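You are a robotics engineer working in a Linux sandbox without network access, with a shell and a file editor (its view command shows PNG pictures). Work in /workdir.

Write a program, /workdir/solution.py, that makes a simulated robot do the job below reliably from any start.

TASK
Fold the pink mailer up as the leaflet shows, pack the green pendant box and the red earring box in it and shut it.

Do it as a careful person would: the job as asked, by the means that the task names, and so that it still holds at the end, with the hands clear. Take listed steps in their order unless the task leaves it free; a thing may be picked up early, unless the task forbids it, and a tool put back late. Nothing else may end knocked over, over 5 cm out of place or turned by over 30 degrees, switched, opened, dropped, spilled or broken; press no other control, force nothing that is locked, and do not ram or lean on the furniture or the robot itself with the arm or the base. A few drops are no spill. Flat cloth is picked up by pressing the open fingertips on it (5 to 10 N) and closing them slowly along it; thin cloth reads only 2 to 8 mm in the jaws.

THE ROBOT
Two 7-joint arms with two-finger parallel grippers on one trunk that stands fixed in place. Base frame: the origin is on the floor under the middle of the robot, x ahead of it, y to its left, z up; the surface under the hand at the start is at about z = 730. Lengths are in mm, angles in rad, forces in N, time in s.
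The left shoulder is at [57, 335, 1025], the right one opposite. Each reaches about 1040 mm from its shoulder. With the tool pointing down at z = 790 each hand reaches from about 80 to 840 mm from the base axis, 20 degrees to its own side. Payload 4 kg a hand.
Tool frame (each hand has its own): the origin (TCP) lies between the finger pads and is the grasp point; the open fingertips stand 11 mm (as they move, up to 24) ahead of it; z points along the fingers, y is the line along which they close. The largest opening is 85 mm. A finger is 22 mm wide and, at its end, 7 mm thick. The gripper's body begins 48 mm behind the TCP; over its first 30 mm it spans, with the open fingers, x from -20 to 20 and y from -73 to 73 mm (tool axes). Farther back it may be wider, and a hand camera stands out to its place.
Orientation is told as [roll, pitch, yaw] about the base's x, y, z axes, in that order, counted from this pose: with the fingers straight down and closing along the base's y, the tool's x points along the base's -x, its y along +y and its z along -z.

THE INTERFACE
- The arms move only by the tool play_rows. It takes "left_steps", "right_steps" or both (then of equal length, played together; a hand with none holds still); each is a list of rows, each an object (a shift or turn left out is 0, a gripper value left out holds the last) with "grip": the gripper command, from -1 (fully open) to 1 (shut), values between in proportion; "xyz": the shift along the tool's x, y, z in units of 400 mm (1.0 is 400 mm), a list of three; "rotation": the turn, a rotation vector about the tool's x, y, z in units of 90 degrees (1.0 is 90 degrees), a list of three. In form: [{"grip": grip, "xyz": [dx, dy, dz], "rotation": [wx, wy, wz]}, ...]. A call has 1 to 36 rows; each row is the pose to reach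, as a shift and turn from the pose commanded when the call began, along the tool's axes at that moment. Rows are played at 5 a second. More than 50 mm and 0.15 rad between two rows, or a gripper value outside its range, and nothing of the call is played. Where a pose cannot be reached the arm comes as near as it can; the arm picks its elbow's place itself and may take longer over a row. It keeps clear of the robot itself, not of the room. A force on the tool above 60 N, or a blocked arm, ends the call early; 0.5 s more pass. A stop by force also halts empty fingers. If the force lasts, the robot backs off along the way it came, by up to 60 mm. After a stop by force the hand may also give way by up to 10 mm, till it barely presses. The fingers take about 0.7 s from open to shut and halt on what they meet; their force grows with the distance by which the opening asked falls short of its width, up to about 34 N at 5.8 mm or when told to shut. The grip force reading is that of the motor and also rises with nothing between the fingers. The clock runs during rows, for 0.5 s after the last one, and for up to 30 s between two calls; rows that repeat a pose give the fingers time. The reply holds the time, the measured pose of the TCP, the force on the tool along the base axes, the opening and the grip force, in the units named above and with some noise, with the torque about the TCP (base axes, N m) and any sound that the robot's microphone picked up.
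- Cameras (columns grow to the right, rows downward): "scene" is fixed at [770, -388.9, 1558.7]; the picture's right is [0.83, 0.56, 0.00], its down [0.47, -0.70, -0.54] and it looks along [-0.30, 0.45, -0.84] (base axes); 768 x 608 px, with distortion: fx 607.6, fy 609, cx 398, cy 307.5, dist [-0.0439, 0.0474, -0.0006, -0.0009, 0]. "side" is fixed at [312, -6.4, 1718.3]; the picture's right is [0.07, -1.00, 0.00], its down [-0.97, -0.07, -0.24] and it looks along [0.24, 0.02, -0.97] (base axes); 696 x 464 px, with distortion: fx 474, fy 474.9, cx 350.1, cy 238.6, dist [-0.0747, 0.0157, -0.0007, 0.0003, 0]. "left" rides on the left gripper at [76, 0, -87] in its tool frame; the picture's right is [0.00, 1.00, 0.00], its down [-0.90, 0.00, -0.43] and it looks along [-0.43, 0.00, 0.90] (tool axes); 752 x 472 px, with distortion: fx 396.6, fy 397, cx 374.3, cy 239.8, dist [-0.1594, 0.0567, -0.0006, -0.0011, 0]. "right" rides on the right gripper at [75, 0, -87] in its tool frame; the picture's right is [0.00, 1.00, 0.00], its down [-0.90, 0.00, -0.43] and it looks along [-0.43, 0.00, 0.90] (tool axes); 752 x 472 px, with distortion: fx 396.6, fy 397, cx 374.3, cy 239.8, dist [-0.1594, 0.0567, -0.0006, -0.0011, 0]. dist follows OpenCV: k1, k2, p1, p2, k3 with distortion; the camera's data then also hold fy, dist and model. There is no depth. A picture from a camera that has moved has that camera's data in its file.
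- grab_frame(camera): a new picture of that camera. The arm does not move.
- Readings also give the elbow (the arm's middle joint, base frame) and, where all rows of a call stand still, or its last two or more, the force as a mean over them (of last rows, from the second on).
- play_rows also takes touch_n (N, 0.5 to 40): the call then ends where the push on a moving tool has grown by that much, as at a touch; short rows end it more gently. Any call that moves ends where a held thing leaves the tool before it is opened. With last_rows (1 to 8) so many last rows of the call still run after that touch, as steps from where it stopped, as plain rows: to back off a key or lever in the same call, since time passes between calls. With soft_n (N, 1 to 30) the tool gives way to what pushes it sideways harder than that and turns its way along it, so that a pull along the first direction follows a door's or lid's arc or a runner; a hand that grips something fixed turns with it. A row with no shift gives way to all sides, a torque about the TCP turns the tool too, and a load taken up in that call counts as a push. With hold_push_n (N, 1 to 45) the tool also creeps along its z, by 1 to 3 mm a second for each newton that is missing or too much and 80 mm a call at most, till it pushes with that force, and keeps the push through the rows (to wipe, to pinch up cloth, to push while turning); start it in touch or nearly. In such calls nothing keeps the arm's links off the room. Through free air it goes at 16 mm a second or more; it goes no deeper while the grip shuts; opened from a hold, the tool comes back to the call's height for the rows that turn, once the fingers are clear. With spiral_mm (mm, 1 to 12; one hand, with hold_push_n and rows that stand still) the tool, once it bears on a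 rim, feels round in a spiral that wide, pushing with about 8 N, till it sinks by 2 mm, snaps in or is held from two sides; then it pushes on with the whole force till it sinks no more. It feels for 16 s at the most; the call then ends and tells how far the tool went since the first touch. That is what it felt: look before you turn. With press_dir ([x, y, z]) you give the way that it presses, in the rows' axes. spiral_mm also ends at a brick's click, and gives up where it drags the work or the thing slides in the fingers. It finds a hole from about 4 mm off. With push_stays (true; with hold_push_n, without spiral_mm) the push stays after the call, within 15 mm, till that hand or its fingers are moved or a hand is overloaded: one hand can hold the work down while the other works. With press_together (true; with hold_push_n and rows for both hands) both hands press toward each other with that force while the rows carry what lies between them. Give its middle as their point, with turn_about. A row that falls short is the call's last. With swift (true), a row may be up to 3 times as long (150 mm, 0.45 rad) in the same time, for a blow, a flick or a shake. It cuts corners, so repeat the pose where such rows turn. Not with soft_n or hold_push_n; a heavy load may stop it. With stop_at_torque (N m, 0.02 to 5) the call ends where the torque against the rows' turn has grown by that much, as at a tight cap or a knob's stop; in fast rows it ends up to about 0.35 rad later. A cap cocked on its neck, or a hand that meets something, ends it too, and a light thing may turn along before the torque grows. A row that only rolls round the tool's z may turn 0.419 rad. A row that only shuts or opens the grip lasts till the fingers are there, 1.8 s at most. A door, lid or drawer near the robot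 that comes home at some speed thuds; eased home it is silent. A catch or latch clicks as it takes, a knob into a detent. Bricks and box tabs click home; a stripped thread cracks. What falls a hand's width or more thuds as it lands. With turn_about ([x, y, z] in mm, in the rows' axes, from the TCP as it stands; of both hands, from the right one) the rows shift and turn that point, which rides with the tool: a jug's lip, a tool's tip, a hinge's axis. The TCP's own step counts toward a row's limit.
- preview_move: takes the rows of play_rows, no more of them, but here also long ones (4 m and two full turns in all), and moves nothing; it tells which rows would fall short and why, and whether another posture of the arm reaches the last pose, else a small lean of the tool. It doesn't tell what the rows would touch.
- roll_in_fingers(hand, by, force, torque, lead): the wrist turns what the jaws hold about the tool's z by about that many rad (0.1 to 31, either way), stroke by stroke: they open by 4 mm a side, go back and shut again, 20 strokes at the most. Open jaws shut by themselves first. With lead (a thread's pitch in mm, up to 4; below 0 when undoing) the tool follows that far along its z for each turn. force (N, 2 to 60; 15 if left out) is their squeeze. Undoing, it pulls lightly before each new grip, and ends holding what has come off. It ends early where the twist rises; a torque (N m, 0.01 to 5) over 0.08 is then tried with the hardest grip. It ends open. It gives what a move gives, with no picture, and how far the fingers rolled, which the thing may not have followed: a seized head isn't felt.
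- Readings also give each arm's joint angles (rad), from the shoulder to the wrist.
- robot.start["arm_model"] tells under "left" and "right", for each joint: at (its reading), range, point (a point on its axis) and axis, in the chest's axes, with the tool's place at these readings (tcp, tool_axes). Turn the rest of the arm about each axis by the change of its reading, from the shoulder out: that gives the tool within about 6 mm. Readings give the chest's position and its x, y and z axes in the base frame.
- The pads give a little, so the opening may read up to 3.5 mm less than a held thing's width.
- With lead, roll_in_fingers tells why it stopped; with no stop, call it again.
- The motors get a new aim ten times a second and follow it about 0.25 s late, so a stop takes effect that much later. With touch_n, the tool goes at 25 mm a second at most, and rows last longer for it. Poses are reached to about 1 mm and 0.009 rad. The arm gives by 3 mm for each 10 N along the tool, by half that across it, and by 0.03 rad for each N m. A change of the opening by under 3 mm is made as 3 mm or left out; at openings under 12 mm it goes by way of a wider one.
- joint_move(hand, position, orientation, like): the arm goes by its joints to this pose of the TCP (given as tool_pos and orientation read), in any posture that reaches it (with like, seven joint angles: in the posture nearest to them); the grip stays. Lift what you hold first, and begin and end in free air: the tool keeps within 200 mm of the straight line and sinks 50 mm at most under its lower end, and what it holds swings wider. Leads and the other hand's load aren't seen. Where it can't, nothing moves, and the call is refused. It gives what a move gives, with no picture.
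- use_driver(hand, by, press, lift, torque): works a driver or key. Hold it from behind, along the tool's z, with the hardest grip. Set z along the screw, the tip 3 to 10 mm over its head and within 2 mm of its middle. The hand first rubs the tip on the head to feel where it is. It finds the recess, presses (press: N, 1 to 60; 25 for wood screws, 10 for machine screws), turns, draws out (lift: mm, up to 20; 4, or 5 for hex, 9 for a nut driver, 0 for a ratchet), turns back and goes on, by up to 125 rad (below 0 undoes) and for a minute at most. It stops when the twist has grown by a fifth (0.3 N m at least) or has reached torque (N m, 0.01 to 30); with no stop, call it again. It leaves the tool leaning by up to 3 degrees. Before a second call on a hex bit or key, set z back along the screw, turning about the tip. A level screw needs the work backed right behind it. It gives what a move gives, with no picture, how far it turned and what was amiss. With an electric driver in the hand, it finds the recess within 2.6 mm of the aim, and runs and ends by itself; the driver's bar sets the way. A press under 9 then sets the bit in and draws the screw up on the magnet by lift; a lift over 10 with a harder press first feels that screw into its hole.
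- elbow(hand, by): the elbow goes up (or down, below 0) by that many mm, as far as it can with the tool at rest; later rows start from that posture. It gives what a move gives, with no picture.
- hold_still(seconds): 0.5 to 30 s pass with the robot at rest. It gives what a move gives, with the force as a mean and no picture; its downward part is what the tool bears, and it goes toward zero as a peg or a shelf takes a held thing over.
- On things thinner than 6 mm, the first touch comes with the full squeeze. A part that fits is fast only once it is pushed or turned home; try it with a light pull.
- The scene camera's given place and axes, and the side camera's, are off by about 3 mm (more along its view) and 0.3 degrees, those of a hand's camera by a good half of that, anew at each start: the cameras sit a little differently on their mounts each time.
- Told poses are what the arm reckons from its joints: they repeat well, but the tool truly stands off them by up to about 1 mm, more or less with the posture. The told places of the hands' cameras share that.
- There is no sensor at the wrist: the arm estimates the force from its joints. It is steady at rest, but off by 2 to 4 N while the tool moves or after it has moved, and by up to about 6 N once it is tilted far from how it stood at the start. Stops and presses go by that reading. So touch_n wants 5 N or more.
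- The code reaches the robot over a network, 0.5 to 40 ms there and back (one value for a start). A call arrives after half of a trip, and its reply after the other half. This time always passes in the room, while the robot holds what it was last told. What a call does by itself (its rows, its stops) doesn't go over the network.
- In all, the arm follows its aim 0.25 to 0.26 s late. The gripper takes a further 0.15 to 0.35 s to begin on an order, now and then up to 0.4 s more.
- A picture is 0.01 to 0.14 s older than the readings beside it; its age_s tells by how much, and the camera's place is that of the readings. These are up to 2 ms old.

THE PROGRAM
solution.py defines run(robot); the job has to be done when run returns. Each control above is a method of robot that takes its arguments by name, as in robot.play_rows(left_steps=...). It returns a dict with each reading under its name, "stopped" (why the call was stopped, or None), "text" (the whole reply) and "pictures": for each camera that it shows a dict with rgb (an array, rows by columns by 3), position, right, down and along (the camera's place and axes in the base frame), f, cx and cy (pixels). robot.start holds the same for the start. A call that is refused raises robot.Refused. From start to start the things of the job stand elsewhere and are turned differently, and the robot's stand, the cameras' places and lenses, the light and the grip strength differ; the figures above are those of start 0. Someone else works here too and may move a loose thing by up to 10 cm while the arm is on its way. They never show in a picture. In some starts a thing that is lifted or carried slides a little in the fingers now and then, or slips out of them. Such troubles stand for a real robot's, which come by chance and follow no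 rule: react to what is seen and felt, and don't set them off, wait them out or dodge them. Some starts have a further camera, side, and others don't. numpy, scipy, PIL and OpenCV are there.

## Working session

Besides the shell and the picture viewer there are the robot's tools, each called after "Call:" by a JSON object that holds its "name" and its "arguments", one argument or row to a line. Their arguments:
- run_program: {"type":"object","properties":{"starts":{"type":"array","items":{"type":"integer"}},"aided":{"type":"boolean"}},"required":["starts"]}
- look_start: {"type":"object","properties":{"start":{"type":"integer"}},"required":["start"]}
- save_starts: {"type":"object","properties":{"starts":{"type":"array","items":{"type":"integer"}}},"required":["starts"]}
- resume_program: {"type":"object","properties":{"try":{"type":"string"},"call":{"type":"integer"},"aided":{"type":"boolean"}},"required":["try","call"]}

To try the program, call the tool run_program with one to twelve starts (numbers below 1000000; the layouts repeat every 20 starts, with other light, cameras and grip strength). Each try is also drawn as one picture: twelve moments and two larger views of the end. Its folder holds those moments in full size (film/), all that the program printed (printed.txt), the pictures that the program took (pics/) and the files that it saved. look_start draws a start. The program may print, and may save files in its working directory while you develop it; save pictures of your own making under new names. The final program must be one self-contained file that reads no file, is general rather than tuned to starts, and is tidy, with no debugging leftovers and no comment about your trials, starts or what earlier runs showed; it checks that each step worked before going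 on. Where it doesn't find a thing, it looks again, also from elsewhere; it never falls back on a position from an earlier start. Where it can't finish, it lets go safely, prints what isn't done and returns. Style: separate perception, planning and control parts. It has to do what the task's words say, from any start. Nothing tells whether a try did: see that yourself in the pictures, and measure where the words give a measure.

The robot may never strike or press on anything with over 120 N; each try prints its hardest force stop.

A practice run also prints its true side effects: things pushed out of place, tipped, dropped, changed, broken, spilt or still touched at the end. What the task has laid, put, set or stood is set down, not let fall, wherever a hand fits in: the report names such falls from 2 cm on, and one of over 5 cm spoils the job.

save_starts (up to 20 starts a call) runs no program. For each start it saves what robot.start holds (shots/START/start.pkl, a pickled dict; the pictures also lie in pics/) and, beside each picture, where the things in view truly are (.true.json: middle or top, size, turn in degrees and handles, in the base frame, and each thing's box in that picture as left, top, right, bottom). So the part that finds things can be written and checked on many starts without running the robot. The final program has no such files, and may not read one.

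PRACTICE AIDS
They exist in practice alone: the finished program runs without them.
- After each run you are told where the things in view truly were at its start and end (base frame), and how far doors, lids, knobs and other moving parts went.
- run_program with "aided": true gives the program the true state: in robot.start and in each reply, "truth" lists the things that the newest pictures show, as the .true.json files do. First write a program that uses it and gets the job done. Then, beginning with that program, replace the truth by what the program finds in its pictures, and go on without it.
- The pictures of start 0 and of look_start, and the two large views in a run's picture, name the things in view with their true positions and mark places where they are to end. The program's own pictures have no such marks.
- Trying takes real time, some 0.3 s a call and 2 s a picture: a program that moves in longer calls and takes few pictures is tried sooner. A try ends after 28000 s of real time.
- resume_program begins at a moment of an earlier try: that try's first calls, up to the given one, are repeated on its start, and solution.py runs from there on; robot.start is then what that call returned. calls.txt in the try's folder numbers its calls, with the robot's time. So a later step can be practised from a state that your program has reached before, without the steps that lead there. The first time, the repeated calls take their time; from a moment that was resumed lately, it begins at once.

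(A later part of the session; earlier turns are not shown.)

```bash
cd /workdir/dev; cat e_steps.py
```

```text
# ---------------------------------------------------------------- the job

TABLE_MIDDLE = vec(-40, 520, 0)
OTHER_VIEWS = (vec(60, 560, 0), vec(-140, 440, 0), vec(180, 500, 0), vec(-140, 560, 0), vec(0, 400, 0))
NEAREST_VIEW, NEAREST_EDGE, MOST_PACKING_LEAN = 380.0, 228.0, 20.0
GOES, ROUNDS = 3, 9

# Folds as (least, usual, most).
RAISED, STANDING, SQUARE, TUCKING = (45, 58, 100), (76, 88, 100), (72, 88, 104), (55, 74, 92)
AJAR, ROLLED, SHUT, TUCKED = (22, 40, 80), (74, 90, 91), (85, 91, 92), (55, 88, 92)
BENT, TURNED_IN, SPLAYED = (-90, 14, 120), (-90, 87, 120), (-90, -14, 10)


class Station:
    """Keeps track of where things are, and takes the hands to them and back to where they can look."""

    def __init__(self, hands, eyes):
        self.hands, self.eyes = hands, eyes
        self.mailer, self.boxes, self.sighted, self.held = state_at(TABLE_MIDDLE), {}, set(), None
        self.clutter = self.flat_place = self.folding_place = None
        self.seated, self.clicks_before, self.propped = set(), {}, False

    @property
    def place(self):
        return place_of(self.mailer)

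    @property
    def locked(self):
        """The folds that the seated sides fix."""
        folds = {"outer wall": 89.6, "strip": 93.0, "inner wall": 86.5, "front ear": 89.5, "back ear": 89.5}
        locked = {f"{side} {name}": fold for side in self.seated for name, fold in folds.items()}
        return {**locked, "front wall": 89.5, "back wall": 89.5} if len(self.seated) == 2 else locked

    def at(self, hand, pose, place=None):
        """A pose of the hands' ways as that hand's pose in the bench frame."""
        return placed(hand, pose.mirrored(SIGN[hand]), self.place if place is None else place)

    def follow(self, hand, poses, **options):
        self.hands.move(hand, *[self.at(hand, pose) for pose in poses], **options)

    def views(self, centre, pose=lookout(), stagger=0.0):
        """Takes both hands up to their lookouts over that point; gives their pictures. With the left one
        nearer to the robot by some stagger, no wall is seen edge-on by both."""
        ways = {}
        for hand in SIGN:
            y = max(centre[1], NEAREST_VIEW) - stagger * (hand == LEFT)
            start, goal = self.hands.aim[hand], self.at(hand, pose, (centre[0], y, 0))
            ways[hand] = [start.at_height(max(start.tip[2], OVER_WALLS)), goal.but(twist=start.twist, opening=start.opening),
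                          goal.but(twist=start.twist), goal]
        self.hands.move_both(ways)
        self.hands.settle()
        return self.eyes.take(*SIGN)

    def survey(self):
        """Finds the blank and the boxes and picks the places to work at."""
        pictures = self.eyes.first_pictures()
        self.turn_to({hand: pose.but(twist=-180 * SIGN[hand]) for hand, pose in self.hands.aim.items()})
        for elsewhere in OTHER_VIEWS:
            guess = self.eyes.search_mailer(state_at(TABLE_MIDDLE), pictures, 380, 180)
            views = [view for pose in (lookout(-180), lookout()) for view in self.views(place_of(guess) + vec(0, 30, 0), pose)]
            blank = self.eyes.calibrate(guess, views)
            if blank is not None:
                break
            pictures = self.views(elsewhere) + self.eyes.take(*self.eyes.fixed)
        else:
            raise Trouble("the mailer is not to be seen")
        self.mailer = blank
        for box in (GREEN_BOX, RED_BOX):
            self.locate(box, pictures + views)
        self.clutter = self.eyes.clutter(views, blank, self.boxes.values())
        self.flat_place, self.folding_place = work_places(self.clutter)

    def sight(self, box, pictures, centre, reach=130):
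        """Notes the box's place if the pictures show it near the centre; tells whether they do. Between the
        pink walls the green box may look nearly grey, and is then sought as what is not pink."""
        place = self.eyes.find_box(box, pictures, centre, reach)
        if place is None and box is GREEN_BOX and len(self.seated) == 2:
            place = self.eyes.find_box(SHADED_GREEN_BOX, pictures, self.place, 44)
        if place is not None:
            self.boxes[box] = place
            self.sighted.add(box)
        return place is not None

    def locate(self, box, pictures):
        """Searches the whole table for a box, in these pictures and then from elsewhere."""
        for elsewhere in OTHER_VIEWS:
            if self.sight(box, pictures, TABLE_MIDDLE + vec(90, 40, 0), 380):
                return
            pictures = self.views(elsewhere) + self.eyes.take(*self.eyes.fixed)
        raise Trouble(f"the {box.name} is not to be seen")

    def look(self, hinges):
        """Finds the mailer's place, the folds of these hinges (each with its greatest one), and the boxes anew."""
        for shift in ((0, 0), (0, -35), (50, 20), (-50, 20)):
            try:
                pictures = self.views(self.place[:2] + shift, low_lookout() if "lid" in hinges else lookout(), stagger=70)
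            except Mishap as mishap:
                self.recover("looking", mishap)
                continue
            mailer = self.eyes.follow_mailer(self.mailer, pictures, hinges, self.locked)
            if mailer is not None:
                break
        else:
            raise Trouble("the mailer is not to be seen")
        self.mailer = mailer
        for box, place in self.boxes.items():
            self.sight(box, pictures, place)

    def confirm(self):
        if self.eyes.has_moved(self.mailer, self.eyes.take(*SIGN)):
            raise Mishap("the mailer is not where it was")

    def turn_to(self, goals):
        """Turns hands where they are and takes them to these poses in the bench frame."""
        ways = {}
        for hand, goal in goals.items():
            ready = self.hands.aim[hand].but(opening=goal.opening)
            ways[hand] = [ready, ready.but(twist=goal.twist), goal]
        self.hands.move_both(ways)

    def waiting_pose(self, hand):
        x = max((place[0] for place in (self.place, self.flat_place, self.folding_place)), key=lambda x: x * SIGN[hand])
        return self.at(hand, aside(), (x, self.folding_place[1], 0))

    def approach(self, goals):
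        """Takes the hands from their lookouts to these poses, or aside, and checks that the mailer has stayed."""
        self.turn_to({hand: self.at(hand, goals[hand]) if hand in goals else self.waiting_pose(hand) for hand in SIGN})
        self.confirm()

    def hold_down(self, hand, way, force):
        self.follow(hand, way[:-1] + [way[-1].shifted(z=2)], pace=20)
        self.hands.press(hand, force)
        self.confirm()

    def withdraw(self):
        """Frees both hands from wherever they are, so that they can go straight up to their lookouts."""
        for hand in SIGN:
            try:
                self.hands.back_out(hand)
                pose = self.hands.aim[hand]
                if pose.tip[1] > self.place[1] + 30 and SIGN[hand] * (pose.tip[0] - self.place[0]) < 200:
                    out = pose.but(tip=(self.place[0] + 200 * SIGN[hand], *pose.tip[1:]))
                    self.hands.move(hand, out, out.at_height(250), pace=20)
            except Mishap as mishap:
                print(f"While withdrawing the {hand} hand: {mishap}.")

    def recover(self, doing, mishap):
        print(f"While {doing}: {mishap}.")
        if self.held:
            self.let_go()
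        self.withdraw()

    def let_go(self):
        """The carried box is to be looked for where the right hand is."""
        self.boxes[self.held] = vec(*self.hands.aim[RIGHT].tip[:2], self.hands.aim[RIGHT].twist)
        self.sighted.discard(self.held)
        self.held = None


class Folder(Station):
    """The steps that fold the mailer. Each is told how many goes at it have failed before."""

    def lift_edge(self, hand, first, second, direction):
        """Takes up the edge of a panel that lies flat; the direction is the one toward its hinge."""
        self.follow(hand, [second[0].at_height(20), second[0]], pace=20)
        toward_hinge = spin(self.mailer["yaw"]) @ (direction * (SIGN[hand], 1, 1))
        self.hands.push_along(hand, [self.at(hand, pose) for pose in first], toward_hinge, 11)
        self.follow(hand, [second[0].at_height(30), second[0]], pace=15)
        self.follow(hand, second[1:], pace=4)

    def push_round(self, hand, way, seconds=5):
        """Takes a panel along to the end of the way, lets its crease set and eases it back."""
        self.follow(hand, way, pace=10, firm=True)
        self.hands.wait(seconds)
        self.follow(hand, way[-2:-7:-1], pace=15)

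    def room_in_front(self):
        """How much farther from the robot the flat blank lies than a hand needs to take up its front edge."""
        return min(self.at(hand, front_lifting_ways(0)[1][0]).tip[1] for hand in SIGN) - NEAREST_EDGE

    def drag_away(self):
        """Drags the flat blank away from the robot. It follows the fingers about half of the way."""
        self.approach({RIGHT: blank_hold().at_height(60)})
        self.hold_down(RIGHT, [blank_hold()], 20)
        self.hands.drag(RIGHT, 0, min(2 * (12 - self.room_in_front()), 110))
        self.hands.ease(RIGHT)

    def raise_front_wall(self, failed):
        def poses(option):
            hand, side_lean = option
            ways = front_lifting_ways(side_lean)
            return [(hand, self.at(hand, pose)) for way in ways for pose in way] + [(OTHER[hand], self.at(OTHER[hand], blank_hold()))]

        hands = (RIGHT, LEFT) if self.mailer["yaw"] > 12 else (LEFT, RIGHT)
        hand, side_lean = easiest([(hand, lean) for lean in (0, 12, 22) for hand in hands], poses)
        first, second, fold = front_lifting_ways(side_lean)
        self.approach({hand: second[0].at_height(60), OTHER[hand]: blank_hold().at_height(60)})
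        self.hold_down(OTHER[hand], [blank_hold()], 42)
        self.lift_edge(hand, first, second, vec(0, 1, 0))
        self.follow(hand, fold, pace=8)
        self.hands.wait(2 + 3 * failed)
        self.follow(hand, fold[-2::-1] + [fold[0].shifted(y=-15)], pace=15)
        self.hands.ease(OTHER[hand])

    def pinch_front_wall(self, hand, pinch, other_goals=()):
        wide = pinch.but(opening=60, squeeze=False).shifted(y=-8, z=4)
        self.approach({hand: wide.backed(75), **dict(other_goals)})
        self.follow(hand, [wide] + [pinch.but(opening=30, squeeze=False)] * 2 + [pinch] * 5, pace=20)
        if self.hands.opening(hand) < 1:
            raise Mishap("the fingers missed the front wall")
        self.mailer["front wall"] = 90 + pinch.lean[1]
        self.confirm()

    def release_front_wall(self, hand, pinch):
        free = pinch.but(opening=60, squeeze=False).shifted(y=-6, z=4)
        self.follow(hand, [pinch] + [free] * 4 + [free.backed(60)], pace=20)

    def choose_pinch(self, other_poses=lambda hand, swing: []):
        """The hand, its swing and its pose for sliding the mailer, such that these poses are reached too."""
        def poses(option):
            hand, swing = option
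            return [(hand, self.at(hand, front_pinch(0, wall, swing), place))
                    for place in (self.place, self.folding_place)] + other_poses(hand, swing)

        wall = np.clip(self.mailer["front wall"], 78, 90)
        hand, swing = easiest([(hand, swing) for swing in (0, 15, 30) for hand in SIGN], poses)
        return hand, swing, front_pinch(0, wall, swing)

    def slide(self, hand, pinch, goal):
        way = [self.at(hand, pinch.shifted(z=4), place) for place in np.linspace(self.place, goal, 7)]
        self.hands.move(hand, *way, self.at(hand, pinch, goal), pace=12, turning=3)
        self.mailer.update(zip(PLACE, goal))

    def slide_back(self):
        hand, _, pinch = self.choose_pinch()
        self.pinch_front_wall(hand, pinch)
        self.slide(hand, pinch, self.folding_place)
        self.release_front_wall(hand, pinch)

    def raise_back_wall(self, failed):
        """Tips the floor over by the front wall while the other hand keeps the lid on the table."""
        def poses(hand, swing):
            way = [front_pinch(0, 78, swing)] + tipping_ways(swing)[0]
            return [(hand, self.at(hand, pose, self.flat_place)) for pose in way] + [(OTHER[hand], self.at(OTHER[hand], hold, self.flat_place))]

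        hold = lid_hold()
        hand, swing, pinch = self.choose_pinch(poses)
        holder, (over, back, down) = OTHER[hand], tipping_ways(swing)
        self.pinch_front_wall(hand, pinch)
        self.slide(hand, pinch, self.flat_place)
        self.turn_to({holder: self.at(holder, hold.at_height(OVER_WALLS))})
        self.hold_down(holder, [hold], 20)
        self.follow(hand, over, pace=12)
        self.hands.wait(5 + 3 * failed)
        self.follow(hand, back, pace=14)
        self.hands.ease(holder)
        self.follow(holder, [hold.shifted(x=20, z=25), hold.shifted(x=150, z=50)], pace=25)
        self.follow(hand, down, pace=14)
        self.slide(hand, down[-1], self.folding_place)
        self.release_front_wall(hand, front_pinch(0, 72, swing))
        self.hands.move(holder, self.hands.aim[holder].at_height(220))

    def overbend_walls(self, failed):
        """Folds the front and the back wall so far that they stay nearly upright."""
        def poses(side_lean):
            return [(LEFT, self.at(LEFT, pose)) for way in ways_to_walls(side_lean, self.mailer["back wall"]) for pose in way]

        side_lean, last = easiest((12, 17, 22), poses), OVERBEND + 3 * failed
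        to_front, to_lid, to_back, away = ways_to_walls(side_lean, self.mailer["back wall"])
        self.approach({LEFT: to_front[0], RIGHT: side_hold().at_height(60)})
        self.hold_down(RIGHT, [side_hold()], 42)
        if self.mailer["front wall"] < STANDING[0]:
            way = overbending_way(1, side_lean, last)
            self.follow(LEFT, to_front[1:], pace=20)
            self.push_round(LEFT, way, 7)
            self.follow(LEFT, [way[1].at_height(OVER_WALLS)], pace=25)
        if self.mailer["back wall"] < STANDING[0]:
            self.follow(LEFT, to_lid, pace=40)
            self.follow(LEFT, to_back, pace=12)
            self.push_round(LEFT, overbending_way(-1, side_lean, last), 7)
            self.follow(LEFT, away, pace=25)
        self.hands.ease(RIGHT)
        self.mailer.update({ear: SPLAYED[1] for ear in MAILER.panels if ear.endswith("ear")})

    def fold_ears(self, hand, failed):
        """Folds in those of a side's ears that stand out. With the other side's in, pushes the back wall upright."""
        beside = ear_way(1, 150)[0].but(tip=(150, -30, 26))
        self.approach({hand: beside.at_height(OVER_WALLS), OTHER[hand]: floor_hold_way()[0]})
        self.hold_down(OTHER[hand], floor_hold_way(), 36)
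        for way_in, ear in ((1, "front ear"), (-1, "back ear")):
            if self.mailer[f"{hand} {ear}"] < SQUARE[0]:
                way = ear_way(way_in, 156 + 4 * failed)
                self.follow(hand, [beside, way[0].shifted(x=52, y=18 * -way_in, z=12)], pace=25)
< truncated lines 296-332 >
        self.follow(hand, [strip_clamp(50, -16, 60, 8), strip_clamp(50, -8, 60, 70), over_side()], pace=15)
        self.hands.ease(OTHER[hand])

    def roll_side(self, hand, failed):
        """Rolls a side over the ears and seats its tabs in the floor's slots."""
        way, rolled = rolling_way(), self.mailer[f"{hand} outer wall"] > ROLLED[0]
        if rolled:
            way = [way[5].at_height(OVER_WALLS)] + way[5:]
        else:
            self.seated.discard(hand)
            self.clicks_before[hand] = self.hands.clicks
        clicks = self.clicks_before.setdefault(hand, self.hands.clicks)
        self.pinch_front_wall(OTHER[hand], wall_hold(), {hand: way[0] if rolled else over_side()})
        self.follow(hand, way[:1], pace=20)
        self.follow(hand, way[1:], pace=8)
        self.follow(hand, [side_squeeze(opening) for opening in (24, 18, 12, 9.4, 9.4)])
        self.follow(hand, [side_squeeze(9.4, -10)] * 3, pace=3, firm=True)
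        eased = side_squeeze(9.4, 7)
        loose = eased.but(opening=30, squeeze=False)
        self.follow(hand, [eased, loose], pace=8)
        self.follow(hand, [loose.at_height(85)], pace=25)
        self.mailer[f"{hand} strip"] = 75
        if rolled or self.hands.clicks > clicks:
            self.press_home(hand)
        if self.hands.clicks > clicks:
            self.seated.add(hand)
        self.propped = not self.seated
        self.release_front_wall(OTHER[hand], wall_hold())

    def press_home(self, hand):
        """Presses on a rolled side's top, and once more and harder if it was still giving way."""
        self.follow(hand, [strip_press(85), strip_press(74)], pace=25)
        for height in (54, 49):
            heard = self.hands.clicks
            self.follow(hand, [strip_press(height)] * 3, pace=4, firm=True)
            solid = self.hands.clicks == heard and self.hands.force(hand)[2] > 16
            self.follow(hand, [strip_press(74)], pace=14)
            if solid:
                return

    def fold_flap_and_left_wing(self, failed):
        """The left hand folds them while the right one clamps the lid."""
        flap, wing, ready = flap_way(132 + 3 * failed), wing_way(3, 160 + 4 * failed), lid_clamp(50).backed(100)
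        self.approach({RIGHT: ready.shifted(x=80), LEFT: flap[0].shifted(x=90, z=45)})
        self.follow(RIGHT, [ready, lid_clamp(50), lid_clamp(20), lid_clamp(), lid_clamp()], pace=20)
        if self.hands.opening(RIGHT) < 1:
            raise Mishap("the fingers missed the lid")
        if self.mailer["flap"] < TUCKING[0]:
            self.follow(LEFT, [flap[0].shifted(z=45), flap[0]], pace=30)
            self.push_round(LEFT, flap)
            self.follow(LEFT, [flap[4].shifted(z=25), flap[4].shifted(x=150, z=25)], pace=30)
        if self.mailer["left wing"] < SQUARE[0]:
            self.follow(LEFT, [wing[0].shifted(x=60, z=100), wing[0].shifted(x=50, z=40), wing[0]], pace=30)
            self.push_round(LEFT, wing)
            self.follow(LEFT, [wing[4].shifted(x=40)], pace=20)
        self.follow(RIGHT, [lid_clamp(30), lid_clamp(50).backed(20), ready, ready.shifted(x=60)], pace=20)

    def fold_right_wing(self, failed):
        """The right hand folds it while the left one bears on a packed box."""
        wing, hold = wing_way(7, 160 + 4 * failed), load_hold_way()
        self.approach({LEFT: hold[0].shifted(x=30, z=30), RIGHT: wing[0].shifted(x=100, y=15, z=60)})
        self.hold_down(LEFT, hold, 38)
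        self.follow(RIGHT, [wing[0].shifted(x=60, y=15, z=20), wing[0]], pace=25)
        self.push_round(RIGHT, wing)
        self.follow(RIGHT, [wing[4].shifted(x=40)], pace=20)
        self.hands.ease(LEFT)
        self.follow(LEFT, hold[-2::-1], pace=25)

    def shut_lid(self, failed):
        """The right hand tucks the flap in and presses the lid home; the left one backs the mailer."""
        lid = np.clip(UPRIGHT - self.mailer["lid"], 45, UPRIGHT)
        top, stop, (lower, tuck, press) = lid_straddle(lid, 70), backstop(), shutting_ways(lid)
        self.approach({RIGHT: top.shifted(z=50), LEFT: stop.shifted(x=170, y=25, z=90)})
        self.follow(RIGHT, [top.shifted(z=8)], pace=20)
        self.follow(RIGHT, lower, pace=8)
        self.follow(LEFT, [stop.shifted(x=150, y=25, z=50), stop.shifted(y=25, z=10), stop], pace=25)
        for pose in tuck + press:
            self.follow(RIGHT, [pose], pace=5, firm=True)
        self.hands.wait(5 + 2 * failed)
        self.follow(RIGHT, [press[-1].shifted(z=60)], pace=12)
        self.follow(LEFT, [stop.shifted(y=25, z=10), stop.shifted(x=100, y=25, z=100)], pace=25)


class Packer(Folder):
    """The steps in which the right hand moves a box."""

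    def rooms(self):
        return rooms_needed(self.mailer, self.flat_place, self.folding_place)

    def corridor(self, pose, height):
        """The pose shifted into the free lane to the right of the mailer."""
        return pose.but(tip=(max(pose.tip[0], self.place[0] + 235), pose.tip[1], height))

    def others(self, box):
        return [place for other, place in self.boxes.items() if other is not box]

    def grips(self, box):
        """The grip on a box in its own frame, and the same in the bench frame, shut and open. The fingers
        square up a box that is turned further than the wrist can follow."""
        place = (*self.boxes[box][:2], min(grip_turn(box, self.boxes[box], self.clutter, self.others(box)), 20))
        lean = easiest((5, 15, 25, 35), lambda lean: [(RIGHT, placed(RIGHT, box_grip(box, lean), place).backed(50))])
        held = placed(RIGHT, box_grip(box, lean), place)
        return box_grip(box, lean), held, held.but(opening=box.width + 20, squeeze=False)

    def box_lookout(self, box):
        return self.grips(box)[2].but(lean=(0, -25)).backed(130)

    def has_stayed(self, box):
        """Finds a box anew with the right hand's camera; tells whether it is where it was."""
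        expected = self.boxes[box]
        if not self.sight(box, self.eyes.take(RIGHT), expected):
            self.withdraw()
            self.locate(box, self.views(self.place) + self.eyes.take(*self.eyes.fixed))
            raise Mishap(f"the {box.name} is not where it was")
        if self.is_packed(box):
            raise Mishap(f"the {box.name} lies in the mailer already")
        return np.linalg.norm((self.boxes[box] - expected)[:2]) < 8

    def pull_out(self, box):
        """Draws a box that leaves the fingers no room toward a free place, by a fingertip on its top."""
        place, top = self.boxes[box], box_drag(box, self.boxes[box])
        shift = 45 * unit((parking_place(self.clutter, self.rooms(), place, self.others(box)) - place)[:2])
        self.hands.move(RIGHT, top.backed(90), top, pace=20)
        self.hands.press(RIGHT, 12)
        self.hands.drag(RIGHT, *shift)
        self.hands.ease(RIGHT)
        self.boxes[box] = place + vec(*shift, 0)
        self.hands.move(RIGHT, self.hands.aim[RIGHT].backed(90), self.box_lookout(box))

    def reach_round(self, box):
        """Lowers the open fingers round a box, with a last look from just over it."""
        touched = False
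        for _ in range(6):
            self.hands.move(RIGHT, self.box_lookout(box))
            if self.has_stayed(box) and touched:
                self.pull_out(box)
                self.has_stayed(box)
            wide = self.grips(box)[2]
            self.hands.move(RIGHT, wide.backed(100))
            touched = self.hands.touches(RIGHT, wide.backed(28))
            if not touched and self.has_stayed(box):
                wide = self.grips(box)[2]
                touched = self.hands.touches(RIGHT, wide.backed(24), wide)
                if not touched:
                    return
            self.hands.move(RIGHT, self.hands.aim[RIGHT].backed(60))
        raise Mishap(f"the fingers find no room round the {box.name}")

    def pick(self, box):
        """Takes a box from where it is seen to stand and lifts it; gives the grip in the box's frame."""
        self.turn_to({LEFT: self.waiting_pose(LEFT), RIGHT: self.at(RIGHT, aside(), (*self.place[:2], 0))})
        self.hands.move(RIGHT, self.corridor(self.box_lookout(box), 150))
        self.reach_round(box)
        grip, held, _ = self.grips(box)
        self.hands.move(RIGHT, held, held)
        if abs(self.hands.opening(RIGHT) - box.width) > 6:
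            raise Mishap(f"the fingers missed the {box.name}")
        self.held = box
        self.hands.move(RIGHT, held.at_height(CARRYING_HEIGHT), pace=20, carrying=True)
        return grip

    def set_down(self, box, pose):
        self.hands.move(RIGHT, pose.backed(14), pace=15, carrying=True)
        self.hands.move(RIGHT, pose.backed(-3), touch_n=5, carrying=True)
        self.let_go()
        free = self.hands.aim[RIGHT].but(opening=box.width + 5, squeeze=False)
        self.hands.move(RIGHT, free, free, free.backed(30), free.backed(85), pace=15)

    def park(self, box, grip=None):
        """Puts a box where it is out of the way and within easy reach."""
        grip = grip or self.pick(box)
        put = placed(RIGHT, grip, parking_place(self.clutter, self.rooms(), self.boxes[box], self.others(box)))
        self.hands.move(RIGHT, put.at_height(CARRYING_HEIGHT), pace=25, carrying=True)
        self.set_down(box, put)
        self.hands.move(RIGHT, self.corridor(self.hands.aim[RIGHT], 180), self.at(RIGHT, aside(), (*self.place[:2], 0)))

    def pack(self, box, failed):
        """Puts a box on the side of the mailer's floor that is free."""
        side = 1 if any(x < 0 for x, _ in self.load().values()) else -1
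        grip = self.pick(box)
        if np.linalg.norm(grip.lean) > MOST_PACKING_LEAN:
            self.park(box, grip)
            grip = self.pick(box)
        beside, *way, berth = packing_way(grip, side)
        self.hands.move(RIGHT, self.corridor(self.hands.aim[RIGHT], CARRYING_HEIGHT), self.at(RIGHT, beside), pace=30, carrying=True)
        self.confirm()
        self.follow(RIGHT, way, pace=25, carrying=True)
        self.set_down(box, self.at(RIGHT, berth))

    def make_room(self, box):
        """Pushes a box that has come to lie in the middle of the floor to a side."""
        x, y = self.load()[box]
        way = nudging_way(x, y)
        self.approach({RIGHT: way[0].shifted(x=150, y=-20, z=20)})
        self.follow(RIGHT, way, pace=12)
        self.boxes[box] = self.boxes[box] + spin(self.mailer["yaw"]) @ vec(np.copysign(BERTH, x) - x, 0, 0)

    def is_packed(self, box):
        return len(self.seated) == 2 and box in self.sighted and within([(self.place, ((-56, 56, -36, 36),))], *self.boxes[box][:2])

    def load(self):
        """Where the packed boxes lie, as (x, y) in the mailer's frame."""
        back = spin(-self.mailer["yaw"])
        return {box: (back @ (place - self.place))[:2] for box, place in self.boxes.items() if self.is_packed(box)}


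Step = namedtuple("Step", "name action folds check", defaults=[lambda: True])


class Job(Packer):
    """Goes through the leaflet's steps, and looks after each whether it has worked."""

    def __init__(self, hands, eyes):
        super().__init__(hands, eyes)
        self.steps = [Step("raising the front wall", self.raise_front_wall, {"front wall": RAISED}),
                      Step("raising the back wall", self.raise_back_wall, {"back wall": RAISED, "front wall": RAISED}),
                      Step("setting both walls upright", self.overbend_walls, {"back wall": STANDING, "front wall": STANDING})]
        for side in (RIGHT, LEFT):
            self.steps.append(Step(f"folding the {side} ears in", partial(self.fold_ears, side),
                                   {f"{side} front ear": SQUARE, f"{side} back ear": SQUARE}))
        for side in (LEFT, RIGHT):
            outer, inner = f"{side} outer wall", f"{side} inner wall"
            self.steps += [Step(f"raising the {side} side", partial(self.crease_side, side), {outer: AJAR, inner: BENT}),
                           Step(f"rolling the {side} side into its slots", partial(self.roll_side, side),
                                {outer: ROLLED, inner: TURNED_IN}, partial(self.seated.__contains__, side))]
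        for box in (GREEN_BOX, RED_BOX):
            self.steps.append(Step(f"packing the {box.name}", partial(self.pack, box), {}, partial(self.is_packed, box)))
        self.steps += [Step("folding the flap and the left wing", self.fold_flap_and_left_wing, {"left wing": SQUARE, "flap": TUCKING}),
                       Step("folding the right wing", self.fold_right_wing, {"right wing": SQUARE}),
                       Step("shutting the lid", self.shut_lid, {"lid": SHUT, "flap": TUCKED})]

    def do(self):
        self.survey()
        while self.steps:
            self.perform(self.steps[0])
            del self.steps[0]

    def hindrance(self):
        """What has to be put right before the next step, as a function that does so, or None."""
        if len(self.seated) < 2:
            for box, place in self.boxes.items():
                if within(self.rooms(), *place[:2], np.hypot(box.width, box.length) / 2 + 4):
                    return partial(self.park, box)
        if self.mailer["front wall"] < RAISED[0] and self.mailer["back wall"] < RAISED[0] and self.room_in_front() < 0:
            return self.drag_away
        if self.propped and self.mailer["left outer wall"] > ROLLED[0]:
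            return self.square_back_wall
        for box, (x, _) in self.load().items():
            if abs(x) < 24 and len(self.load()) == 1:
                return partial(self.make_room, box)
        astray = np.abs(self.place - self.folding_place) > (12, 15, 5)
        if astray.any() and self.mailer["back wall"] > RAISED[0] and self.mailer["lid"] < 20:
            return self.slide_back
        return None

    def perform(self, step):
        failed = 0
        for _ in range(ROUNDS):
            chore = self.hindrance()
            try:
                for hand in SIGN:
                    self.hands.unwind(hand)
                if chore:
                    chore()
                else:
                    step.action(failed)
                    self.mailer.update({hinge: usual for hinge, (_, usual, _) in step.folds.items()})
                    failed += 1
            except Mishap as mishap:
                self.recover(step.name, mishap)
            self.look({} if chore else {hinge: most for hinge, (_, _, most) in step.folds.items()})
            if step.check() and all(self.mailer[hinge] >= least for hinge, (least, _, _) in step.folds.items()):
                return
            if failed == GOES:
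                break
        raise Trouble(f"{step.name} did not work")


def run(robot):
    job = Job(Hands(robot), Eyes(robot))
    try:
        job.do()
    except (Trouble, Mishap) as trouble:
        job.withdraw()
        print(f"Stopped: {trouble}. Not done: {', '.join(step.name for step in job.steps)}.")
    else:
        print("The mailer is folded, packed and shut.")
```

```bash
cd /workdir/dev; sed -n 284,334p e_steps.py; grep -n "def ear_way" -A22 c_plan.py; grep -n "def floor_hold_way" -A12 c_plan.py; cat lbe.py; cat mkd.sh
```

```text
        self.hands.ease(RIGHT)
        self.mailer.update({ear: SPLAYED[1] for ear in MAILER.panels if ear.endswith("ear")})

    def fold_ears(self, hand, failed):
        """Folds in those of a side's ears that stand out. With the other side's in, pushes the back wall upright."""
        beside = ear_way(1, 150)[0].but(tip=(150, -30, 26))
        self.approach({hand: beside.at_height(OVER_WALLS), OTHER[hand]: floor_hold_way()[0]})
        self.hold_down(OTHER[hand], floor_hold_way(), 36)
        for way_in, ear in ((1, "front ear"), (-1, "back ear")):
            if self.mailer[f"{hand} {ear}"] < SQUARE[0]:
                way = ear_way(way_in, 156 + 4 * failed)
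                self.follow(hand, [beside, way[0].shifted(x=52, y=18 * -way_in, z=12)], pace=25)
                self.push_round(hand, way)
                self.follow(hand, [way[-6].shifted(x=45, z=12)], pace=16)
        if self.mailer[f"{OTHER[hand]} back ear"] > SQUARE[0]:
            way = squaring_way()
            self.follow(hand, way[:2], pace=25)
            self.follow(hand, way[2:] * 4, pace=5)
            self.follow(hand, way[1::-1], pace=20)
        self.follow(hand, [beside], pace=30)
        self.hands.ease(OTHER[hand])

    def square_back_wall(self):
        """A back wall that leans out lifts its ear, which props the rolled left side up over its slots."""
        self.propped = False
        self.fold_ears(RIGHT, 0)

    def crease_side(self, hand, failed):
        """Raises a side and breaks the crease between its outer wall and the strip along its top."""
        first, second, arc, leave = side_lifting_ways()
        flat = self.mailer[f"{hand} outer wall"] < 25
        self.approach({hand: second[0].at_height(OVER_WALLS) if flat else leave[-1], OTHER[hand]: floor_hold_way()[0]})
        self.hold_down(OTHER[hand], floor_hold_way(), 42)
        if flat:
            self.lift_edge(hand, first, second, vec(-1, 0, 0))
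            self.follow(hand, arc, pace=7)
            self.hands.wait(3)
            self.follow(hand, leave, pace=16)
        ready = strip_clamp(38, 26, 50, out=12)
        self.follow(hand, [ready.backed(85), ready], pace=20)
        self.follow(hand, [strip_clamp(50, 18, 24, 6), strip_clamp(65, 10, 20, 4), strip_clamp(80, 10, 16)], pace=7)
        self.follow(hand, [strip_clamp(80, 10)] * 2)
        if self.hands.opening(hand) < 1:
            raise Mishap("the fingers missed the side")
        self.follow(hand, [strip_clamp(outer, lean, push=push) for outer, lean, push in
                           ((65, 6, 0), (50, 0, 2), (35, -8, 5), (22, -18, 9), (16, -27, 11))], pace=6, firm=True)
        self.mailer[f"{hand} strip"] = 52
        self.hands.wait(5 + 2 * failed)
        self.follow(hand, [strip_clamp(30, -25, push=2), strip_clamp(42, -20), strip_clamp(50, -16)], pace=7)
        self.follow(hand, [strip_clamp(50, -16, 60, 8), strip_clamp(50, -8, 60, 70), over_side()], pace=15)
        self.hands.ease(OTHER[hand])
177:def ear_way(way_in, last):
178-    """The way round the hinge of the front (way_in 1) or the back (-1) ear."""
179-    way = []
180-    for angle in np.linspace(-50, last, 13):
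181-        x, y = vec(80, -56) + 33 * vec(cos(angle), sin(angle))
182-        x, y = vec(x, y) + np.hypot(7 * sin(angle), 12 * cos(angle)) * vec(sin(angle), -cos(angle))
183-        swing = np.interp(angle, (20, 150), (4, 8) if way_in > 0 else (0, 12))
184-        way.append(Pose((x, way_in * y, 14), 0, (48, way_in * swing)))
185-    return way
186-
187-
188-def side_lifting_ways():
189-    """The ways that take up the flat side's end, that raise the whole side and that leave it."""
190-    def face(x, z):
191-        return Pose((x + HALF_FINGER, 0, z), -90)
192-    first, second = ([face(*point) for point in way] for way in edge_lifts(152, 65))
193-    arc = [face(SIDE_HINGE + 104 * cos(angle), 104 * sin(angle)) for angle in (36, 48, 60, 72, 84, 93)]
194-    return first, second, [face(183, 47)] + arc, [arc[3], face(190, 100), face(204, 140).but(lean=(15, 0))]
195-
196-
197-def strip_clamp(outer, lean, opening=CARD, out=3.0, push=0.0):
198-    """The hand over the narrow strip between the outer and the inner wall, with the outer one raised that far."""
199-    x, z = vec(SIDE_HINGE, CARD / 2) + (SIDE - push) * vec(cos(outer), sin(outer)) + out * vec(sin(lean), cos(lean))
167:def floor_hold_way():
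168-    """The way of shut fingers onto the floor. They lean away from the other side and keep off the lid."""
169-    return [Pose((34, y, z), -270, (17, -1)) for y, z in ((-24, OVER_WALLS), (-24, 40), (-7, 4))]
170-
171-
172-def squaring_way():
173-    """The way under the wing to the end of the back wall, which is pushed upright."""
174-    return [Pose((x, y, z), 0, (48, 14)) for x, y, z in ((155, 94, 30), (70, 94, 40), (70, 61, 40))]
175-
176-
177-def ear_way(way_in, last):
178-    """The way round the hinge of the front (way_in 1) or the back (-1) ear."""
179-    way = []
import glob,re,sys
rows=[]
for f in sorted(sum((glob.glob(f'/workdir/runs/{a}*/log.txt') for a in sys.argv[1:]),[])):
    ang={}; step=''; r=None; looks=0
    for l in open(f).read().split('\n'):
        if l.startswith('====='):
            step=l
            if 'raising the left' in l: r=[ang.get('LBE'),ang.get('back')]
            if 'rolling the left' in l and r: r.append(ang.get('back'))
            if 'raising the right' in l and r: rows.append(r+[looks])
        for k,v in re.findall(r' (\w+)=(-?\d+)(?= |$)',l if l.startswith('#') else ''): ang[k]=int(v)
        if 'LOOK' in l and 'rolling the left' in step: looks+=1
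print(' '.join('%s:%s>%s,%s'%tuple(r) for r in sorted(r for r in rows if None not in r)))
#!/bin/bash
cd /workdir/dev; ./mk.sh a_head.py p_see.py p_eyes.py b_pose.py c_plan.py d_ctl.py e_steps.py "$@"
```

```bash
cd /workdir/dev; cat c_plan.py
```

```text
# ---------------------------------------------------------------- planning: where to work

BLANK_ROOM = ((-220, 220, -55, 55), (-128, 128, -85, 205), (-68, 68, 0, 280))
FLAT_ROOM = ((-240, 240, 0, 70), (-130, 130, 0, 260))
FOLDING_ROOM = ((-255, 255, -32, 90), (-130, 130, 0, 200))
HANDS_ROOM = ((-262, 262, -85, 60), (-190, 190, 0, 100), (-150, 150, 0, 190))
BOX_ROOM = ((-50, 50, -45, 45),)


def within(rooms, x, y, margin=0.0):
    """Whether (x, y) lies in one of the rooms, each a place and rectangles (left, right, near, far) about it."""
    inside = False
    for (middle_x, middle_y, yaw), rectangles in rooms:
        across, along = np.tensordot(spin(-yaw)[:2, :2], [x - middle_x, y - middle_y], 1)
        for left, right, near, far in rectangles:
            inside = inside | (left - margin < across) & (across < right + margin) & (near - margin < along) & (along < far + margin)
    return inside


def free_place(clutter, room, cost):
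    """The cheapest place on the map that has the room free around it, and some more if it can be had."""
    x, y = np.meshgrid(*[np.arange(-55, 56) * CELL] * 2)
    weights = sum(weight * within([((0, 0, 0), room)], x, y, margin) for margin, weight in ((0, 1), (15, 0.3), (30, 0.1), (55, 0.02)))
    overlap = cv2.filter2D(clutter, -1, weights)
    best = np.argmin(cost + 12 * overlap)
    return vec(MAP_X.flat[best], MAP_Y.flat[best], 0)


def work_places(clutter):
    """Where the blank is to lie while its lid is still flat, and where it is folded after that."""
    cramped = np.maximum(385 - np.hypot(MAP_X - SHOULDER[LEFT][0], MAP_Y - SHOULDER[LEFT][1]), 0)
    folding = free_place(clutter, FOLDING_ROOM, np.hypot(MAP_X + 30, MAP_Y - 414 + 0.05 * MAP_X) + 3 * cramped)
    return free_place(clutter, FLAT_ROOM, np.hypot(MAP_X - folding[0], MAP_Y - 380)), folding


def rooms_needed(mailer, flat_place, folding_place):
    """The parts of the table that the mailer and the hands will still take up."""
    rooms = [(folding_place, HANDS_ROOM)]
    if mailer["back wall"] < 45:
        rooms += [(place, BLANK_ROOM) for place in np.linspace(place_of(mailer), flat_place, 6)]
    return rooms


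def parking_place(clutter, rooms, place, others):
    """A free place for a box, to the right of the mailer and not far behind it."""
    x, y, _ = rooms[0][0]
    barred = within(rooms, MAP_X, MAP_Y, 65) | within([(other, BOX_ROOM) for other in others], MAP_X, MAP_Y, 40)
    barred |= (MAP_X < x) | (np.hypot(MAP_X - SHOULDER[RIGHT][0], MAP_Y - SHOULDER[RIGHT][1]) > 690)
    return free_place(clutter, BOX_ROOM, np.hypot(MAP_X - place[0], MAP_Y - min(place[1], y + 150)) + 1000 * barred)


# ---------------------------------------------------------------- planning: the hands' ways
# They are told in the mailer's frame and for the right hand; the left one takes their mirror images.

HALF_FINGER = 11.0
WALL_HINGE, WALL = 54.0, 64.0
SIDE_HINGE, SIDE, SIDE_Y = 83.0, 65.2, -4.0
LID_HINGE, LID, WING_HINGE = vec(55.4, 66.3), 104.6, 71.5
UPRIGHT, OVERBEND = 91.5, 157.0
OVER_WALLS, CARRYING_HEIGHT, BERTH = 100.0, 54.0, 33.5


def lookout(twist=-30.0):
    """From here the hand's camera sees the whole mailer."""
    return Pose((127, -24, 292), twist, (26, -1), FULL_OPENING)


def low_lookout():
    """From here a lid that is not quite down shows over the far side's top."""
    return Pose((200, -10, 150), -30, (55, -1), FULL_OPENING)


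def aside():
    """Where a hand waits and watches while the other one works."""
    return Pose((240, -24, 270), -50, (35, -1), FULL_OPENING)


def edge_lifts(hinge, length):
    """Two ways of an upright finger's face, as (distance from the floor's middle, height). On the first it
    is pushed against the edge of a flat panel and takes it up by friction, far enough to leave it ajar.
    On the second it meets the edge from lower down and stays under it."""
    first = [(hinge + 3 + length * cos(angle), length * sin(angle)) for angle in [0] * 6 + list(range(3, 37, 3))]
    second = [(hinge + length + 8, 0), (hinge + length - 6, 0)]
    return first, second + [(hinge + (length - 6) * cos(angle), length * sin(angle) - 12) for angle in (18, 26, 34, 42)]


def on_wall(angle, radius=50.0):
    """(distance from the floor's middle, height) of a point on the outside of a wall folded that far."""
    return (WALL_HINGE + radius * cos(angle) + CARD / 2 * sin(angle),
            CARD / 2 + radius * sin(angle) - CARD / 2 * cos(angle))


def face_at(way_in, x, along, height, lean=0.0, side_lean=0.0):
    """Shut fingers outside the front (way_in 1) or the back (-1) wall, with their leading corner there."""
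    pose = Pose((x, -way_in * along, height), -180, (side_lean, -way_in * lean))
    return pose.but(tip=pose.tip - way_in * HALF_FINGER * pose.axes[:, 0])


def front_lifting_ways(side_lean):
    """The ways that take up the front wall's edge and that fold the wall."""
    first, second = ([face_at(1, -26, along, height + 7 * abs(sin(side_lean)), side_lean=side_lean) for along, height in way]
                     for way in edge_lifts(WALL_HINGE, WALL))
    away = side_lean + 12 if side_lean < 0 else max(side_lean, 12)
    push = [face_at(1, -26, 84, 36, side_lean=(side_lean + away) / 2), face_at(1, -26, 68, 44, side_lean=away)]
    fold = push + [face_at(1, -26, *on_wall(angle), side_lean=away) for angle in (90, 104, 118)]
    return first, second, fold


def blank_hold():
    return Pose((38, 32, 5), -180, (32, 6))


def front_pinch(floor, wall, swing, sunk=0.0):
    """The hand on the front wall, with the floor raised about its back edge and the wall at that angle to
    the table. It is swung toward its own side by so much."""
    hinge = vec(WALL_HINGE, CARD / 2) + (2 * WALL_HINGE - sunk) * vec(-cos(floor), sin(floor))
    y, z = hinge + 33 * vec(-cos(wall), sin(wall))
    return Pose((30, y, z), -90, (0, wall - 90), CARD, squeeze=True).swung(swing)


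def tipping_ways(swing):
    """The pinching hand's ways that tip the floor up over the held lid, that ease it back and lay it down."""
    def way(*steps):
        return [front_pinch(floor, wall, swing, sunk) for floor, wall, sunk in steps]
    over = way((15, 85, 0), (30, 92, 0), (45, 99, 0.5), (60, 106, 1), (75, 112, 1.5), (90, 116, 2), (102, 118, 2), (115, 120, 2))
    down = way(*[(floor, 110, 0) for floor in (52, 39, 26, 13, 0, 0, 0, 0, 0, 0)], (0, 96, 0), (0, 84, 0))
    return over, over[-2:3:-1] + way((66, 110, 0)), down


def lid_hold():
    return Pose((50, 190, 5), -180, (30, 4))


def side_hold():
    """Open fingertips on the flat side, outside the sweep of the ears."""
    return Pose((143, 0, 8), -270, (27, 0), 76)


def overbending_way(way_in, side_lean, last):
    """The way that folds the front (way_in 1) or the back (-1) wall far beyond upright."""
    leans = (0,) * 7 if way_in > 0 else (32, 32, 28, 20, 12, 5, 0)
    way = [face_at(way_in, -45, *on_wall(angle), lean=lean, side_lean=side_lean)
           for angle, lean in zip((52, 75, 90, 105, 120, 135, last), leans)]
    return way if way_in > 0 else way[2:]


def behind_flap(wall, side_lean):
    """The fingers behind the end of the lid's flap, which lies in line with the back wall at that angle."""
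    lean, (along, height) = np.interp(wall, (60, 96), (-10, 32)), on_wall(wall, 226)
    inward = 24 * min(sin(lean) / cos(lean), cos(wall) / sin(wall))
    return face_at(-1, -45, along - inward, height - 24, lean, side_lean)


def ways_to_walls(side_lean, back_wall):
    """The ways from above to the outside of the front wall, to behind the leaning lid, from there down to
    the back wall, and out again. The lid is set upright by its end, so that nothing catches its edge."""
    def way(way_in, *steps):
        return [face_at(way_in, -45, *step, side_lean=side_lean) for step in steps]
    arc = [behind_flap(wall, side_lean) for wall in np.linspace(back_wall - 9, 96, 7)]
    return (way(1, (120, OVER_WALLS, -10), (120, 30, -10)),
            way(-1, (-50, 255)) + [arc[0].at_height(255), arc[0]],
            arc + way(-1, (44, 110, 32)),
            way(-1, (90, 60, 28), (130, 80, 25), (165, 200, 0)) + [Pose((140, 110, 265), -180, (26, -10))])


def floor_hold_way():
    """The way of shut fingers onto the floor. They lean away from the other side and keep off the lid."""
    return [Pose((34, y, z), -270, (17, -1)) for y, z in ((-24, OVER_WALLS), (-24, 40), (-7, 4))]


def squaring_way():
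    """The way under the wing to the end of the back wall, which is pushed upright."""
    return [Pose((x, y, z), 0, (48, 14)) for x, y, z in ((155, 94, 30), (70, 94, 40), (70, 61, 40))]


def ear_way(way_in, last):
    """The way round the hinge of the front (way_in 1) or the back (-1) ear."""
    way = []
    for angle in np.linspace(-50, last, 13):
        x, y = vec(80, -56) + 33 * vec(cos(angle), sin(angle))
        x, y = vec(x, y) + np.hypot(7 * sin(angle), 12 * cos(angle)) * vec(sin(angle), -cos(angle))
        swing = np.interp(angle, (20, 150), (4, 8) if way_in > 0 else (0, 12))
        way.append(Pose((x, way_in * y, 14), 0, (48, way_in * swing)))
    return way


def side_lifting_ways():
    """The ways that take up the flat side's end, that raise the whole side and that leave it."""
    def face(x, z):
        return Pose((x + HALF_FINGER, 0, z), -90)
    first, second = ([face(*point) for point in way] for way in edge_lifts(152, 65))
    arc = [face(SIDE_HINGE + 104 * cos(angle), 104 * sin(angle)) for angle in (36, 48, 60, 72, 84, 93)]
    return first, second, [face(183, 47)] + arc, [arc[3], face(190, 100), face(204, 140).but(lean=(15, 0))]


def strip_clamp(outer, lean, opening=CARD, out=3.0, push=0.0):
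    """The hand over the narrow strip between the outer and the inner wall, with the outer one raised that far."""
    x, z = vec(SIDE_HINGE, CARD / 2) + (SIDE - push) * vec(cos(outer), sin(outer)) + out * vec(sin(lean), cos(lean))
    return Pose((x, SIDE_Y, z), 0, (lean, -2), opening, squeeze=opening == CARD)


def straddle(inner, outer):
    """The hand with its pads' ends at these two points (x, z)."""
    across = vec(*inner) - vec(*outer)
    x, z = (vec(*inner) + vec(*outer)) / 2
    return Pose((x, SIDE_Y, z), 0, (np.degrees(np.arctan2(across[1], -across[0])), -3), np.linalg.norm(across))


def rolling_way():
    """The way from outside the half-raised side until the fingers hang on both sides of it."""
    return [straddle(inner, outer) for inner, outer in (
        ((150, 88), (173, 49)), ((100, 84), (122, 44)), ((78, 92), (100, 52)), ((60, 92), (84.5, 54)),
        ((42, 78), (84.5, 46)), ((42, 52), (84.5, 36)), ((48, 36), (84.5, 30)), ((52, 22), (84.3, 22)),
        ((52, 10), (84.3, 10)))]


def side_squeeze(opening, height=10.0):
    """The hand round the rolled side, with its outer pad flat on the outer wall."""
    return Pose((84.3 - opening / 2, SIDE_Y, height), 0, (0, -3), opening, squeeze=opening < 10)


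def strip_press(height):
    """Shut fingers over the rolled side's top."""
    return Pose((77.5, SIDE_Y, height), 0, (0, -3))


def over_side():
    return Pose((175, SIDE_Y, 125), 0, (30, -3), 45)


def wall_hold():
    """The hand on the upright front wall, leaning away from the other side."""
    return Pose((36, -WALL_HINGE, 34), -270, (15, 0), CARD, squeeze=True)


def box_grip(box, lean):
    """The hand round a box, in the box's own frame."""
    return Pose((0, 0, 7), 0, (0, -lean), box.width, squeeze=True)


def box_drag(box, place):
    """Shut fingers just over a box's top, leaning toward their shoulder."""
    return Pose((*place[:2], box.height + 8), 0, (15, -25))


def grip_turn(box, place, clutter, others):
    """The yaw at which the right hand has most room to take a box."""
    def crowding(yaw):
        return taken[within([((*place[:2], yaw), ((-90, 90, -25, 25),))], MAP_X, MAP_Y)].sum() + abs(yaw) / 30

    taken = clutter + within([(other, ((-25, 25, -25, 25),)) for other in others], MAP_X, MAP_Y)
    period = 90 if box.width == box.length else 180
    return min([yaw for yaw in place[2] % period + np.arange(-360, 90, period) if -135 <= yaw < 45], key=crowding)


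def packing_way(grip, side):
    """That grip's way from beside the mailer to its floor, on the left (side -1) or the right (1). The hand
    is tilted toward the middle so that its links pass over the side wall."""
    tilt = 13
    tilted = grip.turned_to(turn((0, 1, 0), -tilt * side) @ grip.axes)
    berth = tilted.but(tip=(BERTH * side, 3, CARD + grip.opening / 2 * sin(tilt) + grip.tip[2]))
    over = berth.shifted(-17 * side, -4, 73)
    return [grip.but(tip=(235, -12, CARRYING_HEIGHT)), grip.but(tip=(150, -12, OVER_WALLS)), over.shifted(y=-10, z=12), over, berth]


def nudging_way(x, y):
    """The way of shut fingers that push a box from (x, y) on the mailer's floor to the nearer side."""
    side, start = np.copysign(1, x), abs(x) - 46
    return [Pose((side * along, y, z), 0, (13 * side, -5))
            for along, z in ((start, OVER_WALLS), (start, 12), (-6, 12), (-14, 12), (-14, OVER_WALLS))]


def along_lid(lid, distance, flap=None, beyond=0.0):
    """(y, z) on the outside of the lid, raised that far, or of the flap, folded that far."""
    point = LID_HINGE + distance * vec(-cos(lid), sin(lid))
    slope = lid if flap is None else lid - flap
    return point + beyond * vec(-cos(slope), sin(slope)) + CARD / 2 * vec(sin(slope), cos(slope))


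def lid_clamp(opening=CARD):
    """The hand on the upright lid, reaching in over the flat wing."""
    y, z = along_lid(UPRIGHT, 51) - vec(CARD / 2, 0)
    return Pose((55, y, z), -270, (48, 1), opening, squeeze=opening == CARD)


def flap_way(last):
    """The way over the top of the upright lid, folding the flap."""
    way = []
    for angle in np.linspace(-14, last, 10):
        normal = vec(sin(UPRIGHT - angle), cos(UPRIGHT - angle))
        y, z = along_lid(UPRIGHT, LID, angle, 40) + 6.8 * abs(normal[0]) * normal
        way.append(Pose((0, y, z + 4), -90, (20, 0)))
    return way


def wing_way(give, last):
    """The way round the wing's hinge. The lid gives way to the push by that much."""
    way = []
    for angle in np.linspace(-22, last, 10):
        x, y = vec(WING_HINGE, 56.8) + 38 * vec(cos(angle), -sin(angle))
        x, y = vec(x, y) + (2 + np.hypot(5 * sin(angle), 7 * cos(angle))) * vec(sin(angle), cos(angle))
        y += give * np.interp(angle, (0, 40, 80, 140), (0, -0.7, 0, 1))
        way.append(Pose((x, y, 110), -90, (62, np.interp(angle, (40, 160), (0, -22)))))
    return way


def load_hold_way():
    """The way under the flap onto the box that lies on the hand's side of the mailer."""
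    return [Pose(tip, -270, (4, lean)) for tip, lean in (
        ((150, -55, 90), 0), ((32, -50, 82), -10), ((32, -24, 74), -12), ((32, -14, 45), -12), ((32, -5, 26), -12))]


def backstop():
    """Shut fingers against the back wall."""
    return Pose((0, 66, 36), -180, (35, 28))


def lid_straddle(lid, flap, beyond=36.0):
    """The hand with its front pad's end on the flap. Once the lid is low the other one bears on it."""
    opening = 48.0
    lean = max(0.0, np.degrees(np.arcsin((beyond * sin(flap) + CARD / 2) / opening)) - lid)
    y, z = along_lid(lid, LID, flap, beyond) + opening / 2 * vec(cos(lean), sin(lean))
    return Pose((8, y, z), -270, (6, -lean), opening)


def lid_press(lid, lean, opening):
    """The hand with its back finger's end on the lid and the other finger clear of the flap."""
    y, z = along_lid(lid, 52) - opening / 2 * vec(cos(lean), sin(lean))
    return Pose((8, y, z), -270, (6, -lean), opening)


def shutting_ways(lid):
    """The ways that lower the lid from that angle, that tuck the flap in, and that press the lid home."""
    lower = [lid_straddle(angle, 80) for angle in np.linspace(lid - 1.5, min(62, lid - 2), 4)]
    tuck = [lid_straddle(*step) for step in ((52, 90), (46, 106), (40, 120), (33, 124), (26, 122), (20, 116), (14, 116, 24))]
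    return lower, tuck, [lid_press(*step) for step in ((11, 9, 62), (7, 5, 75), (2, 0, 85), (-7, -4, 85))]
```

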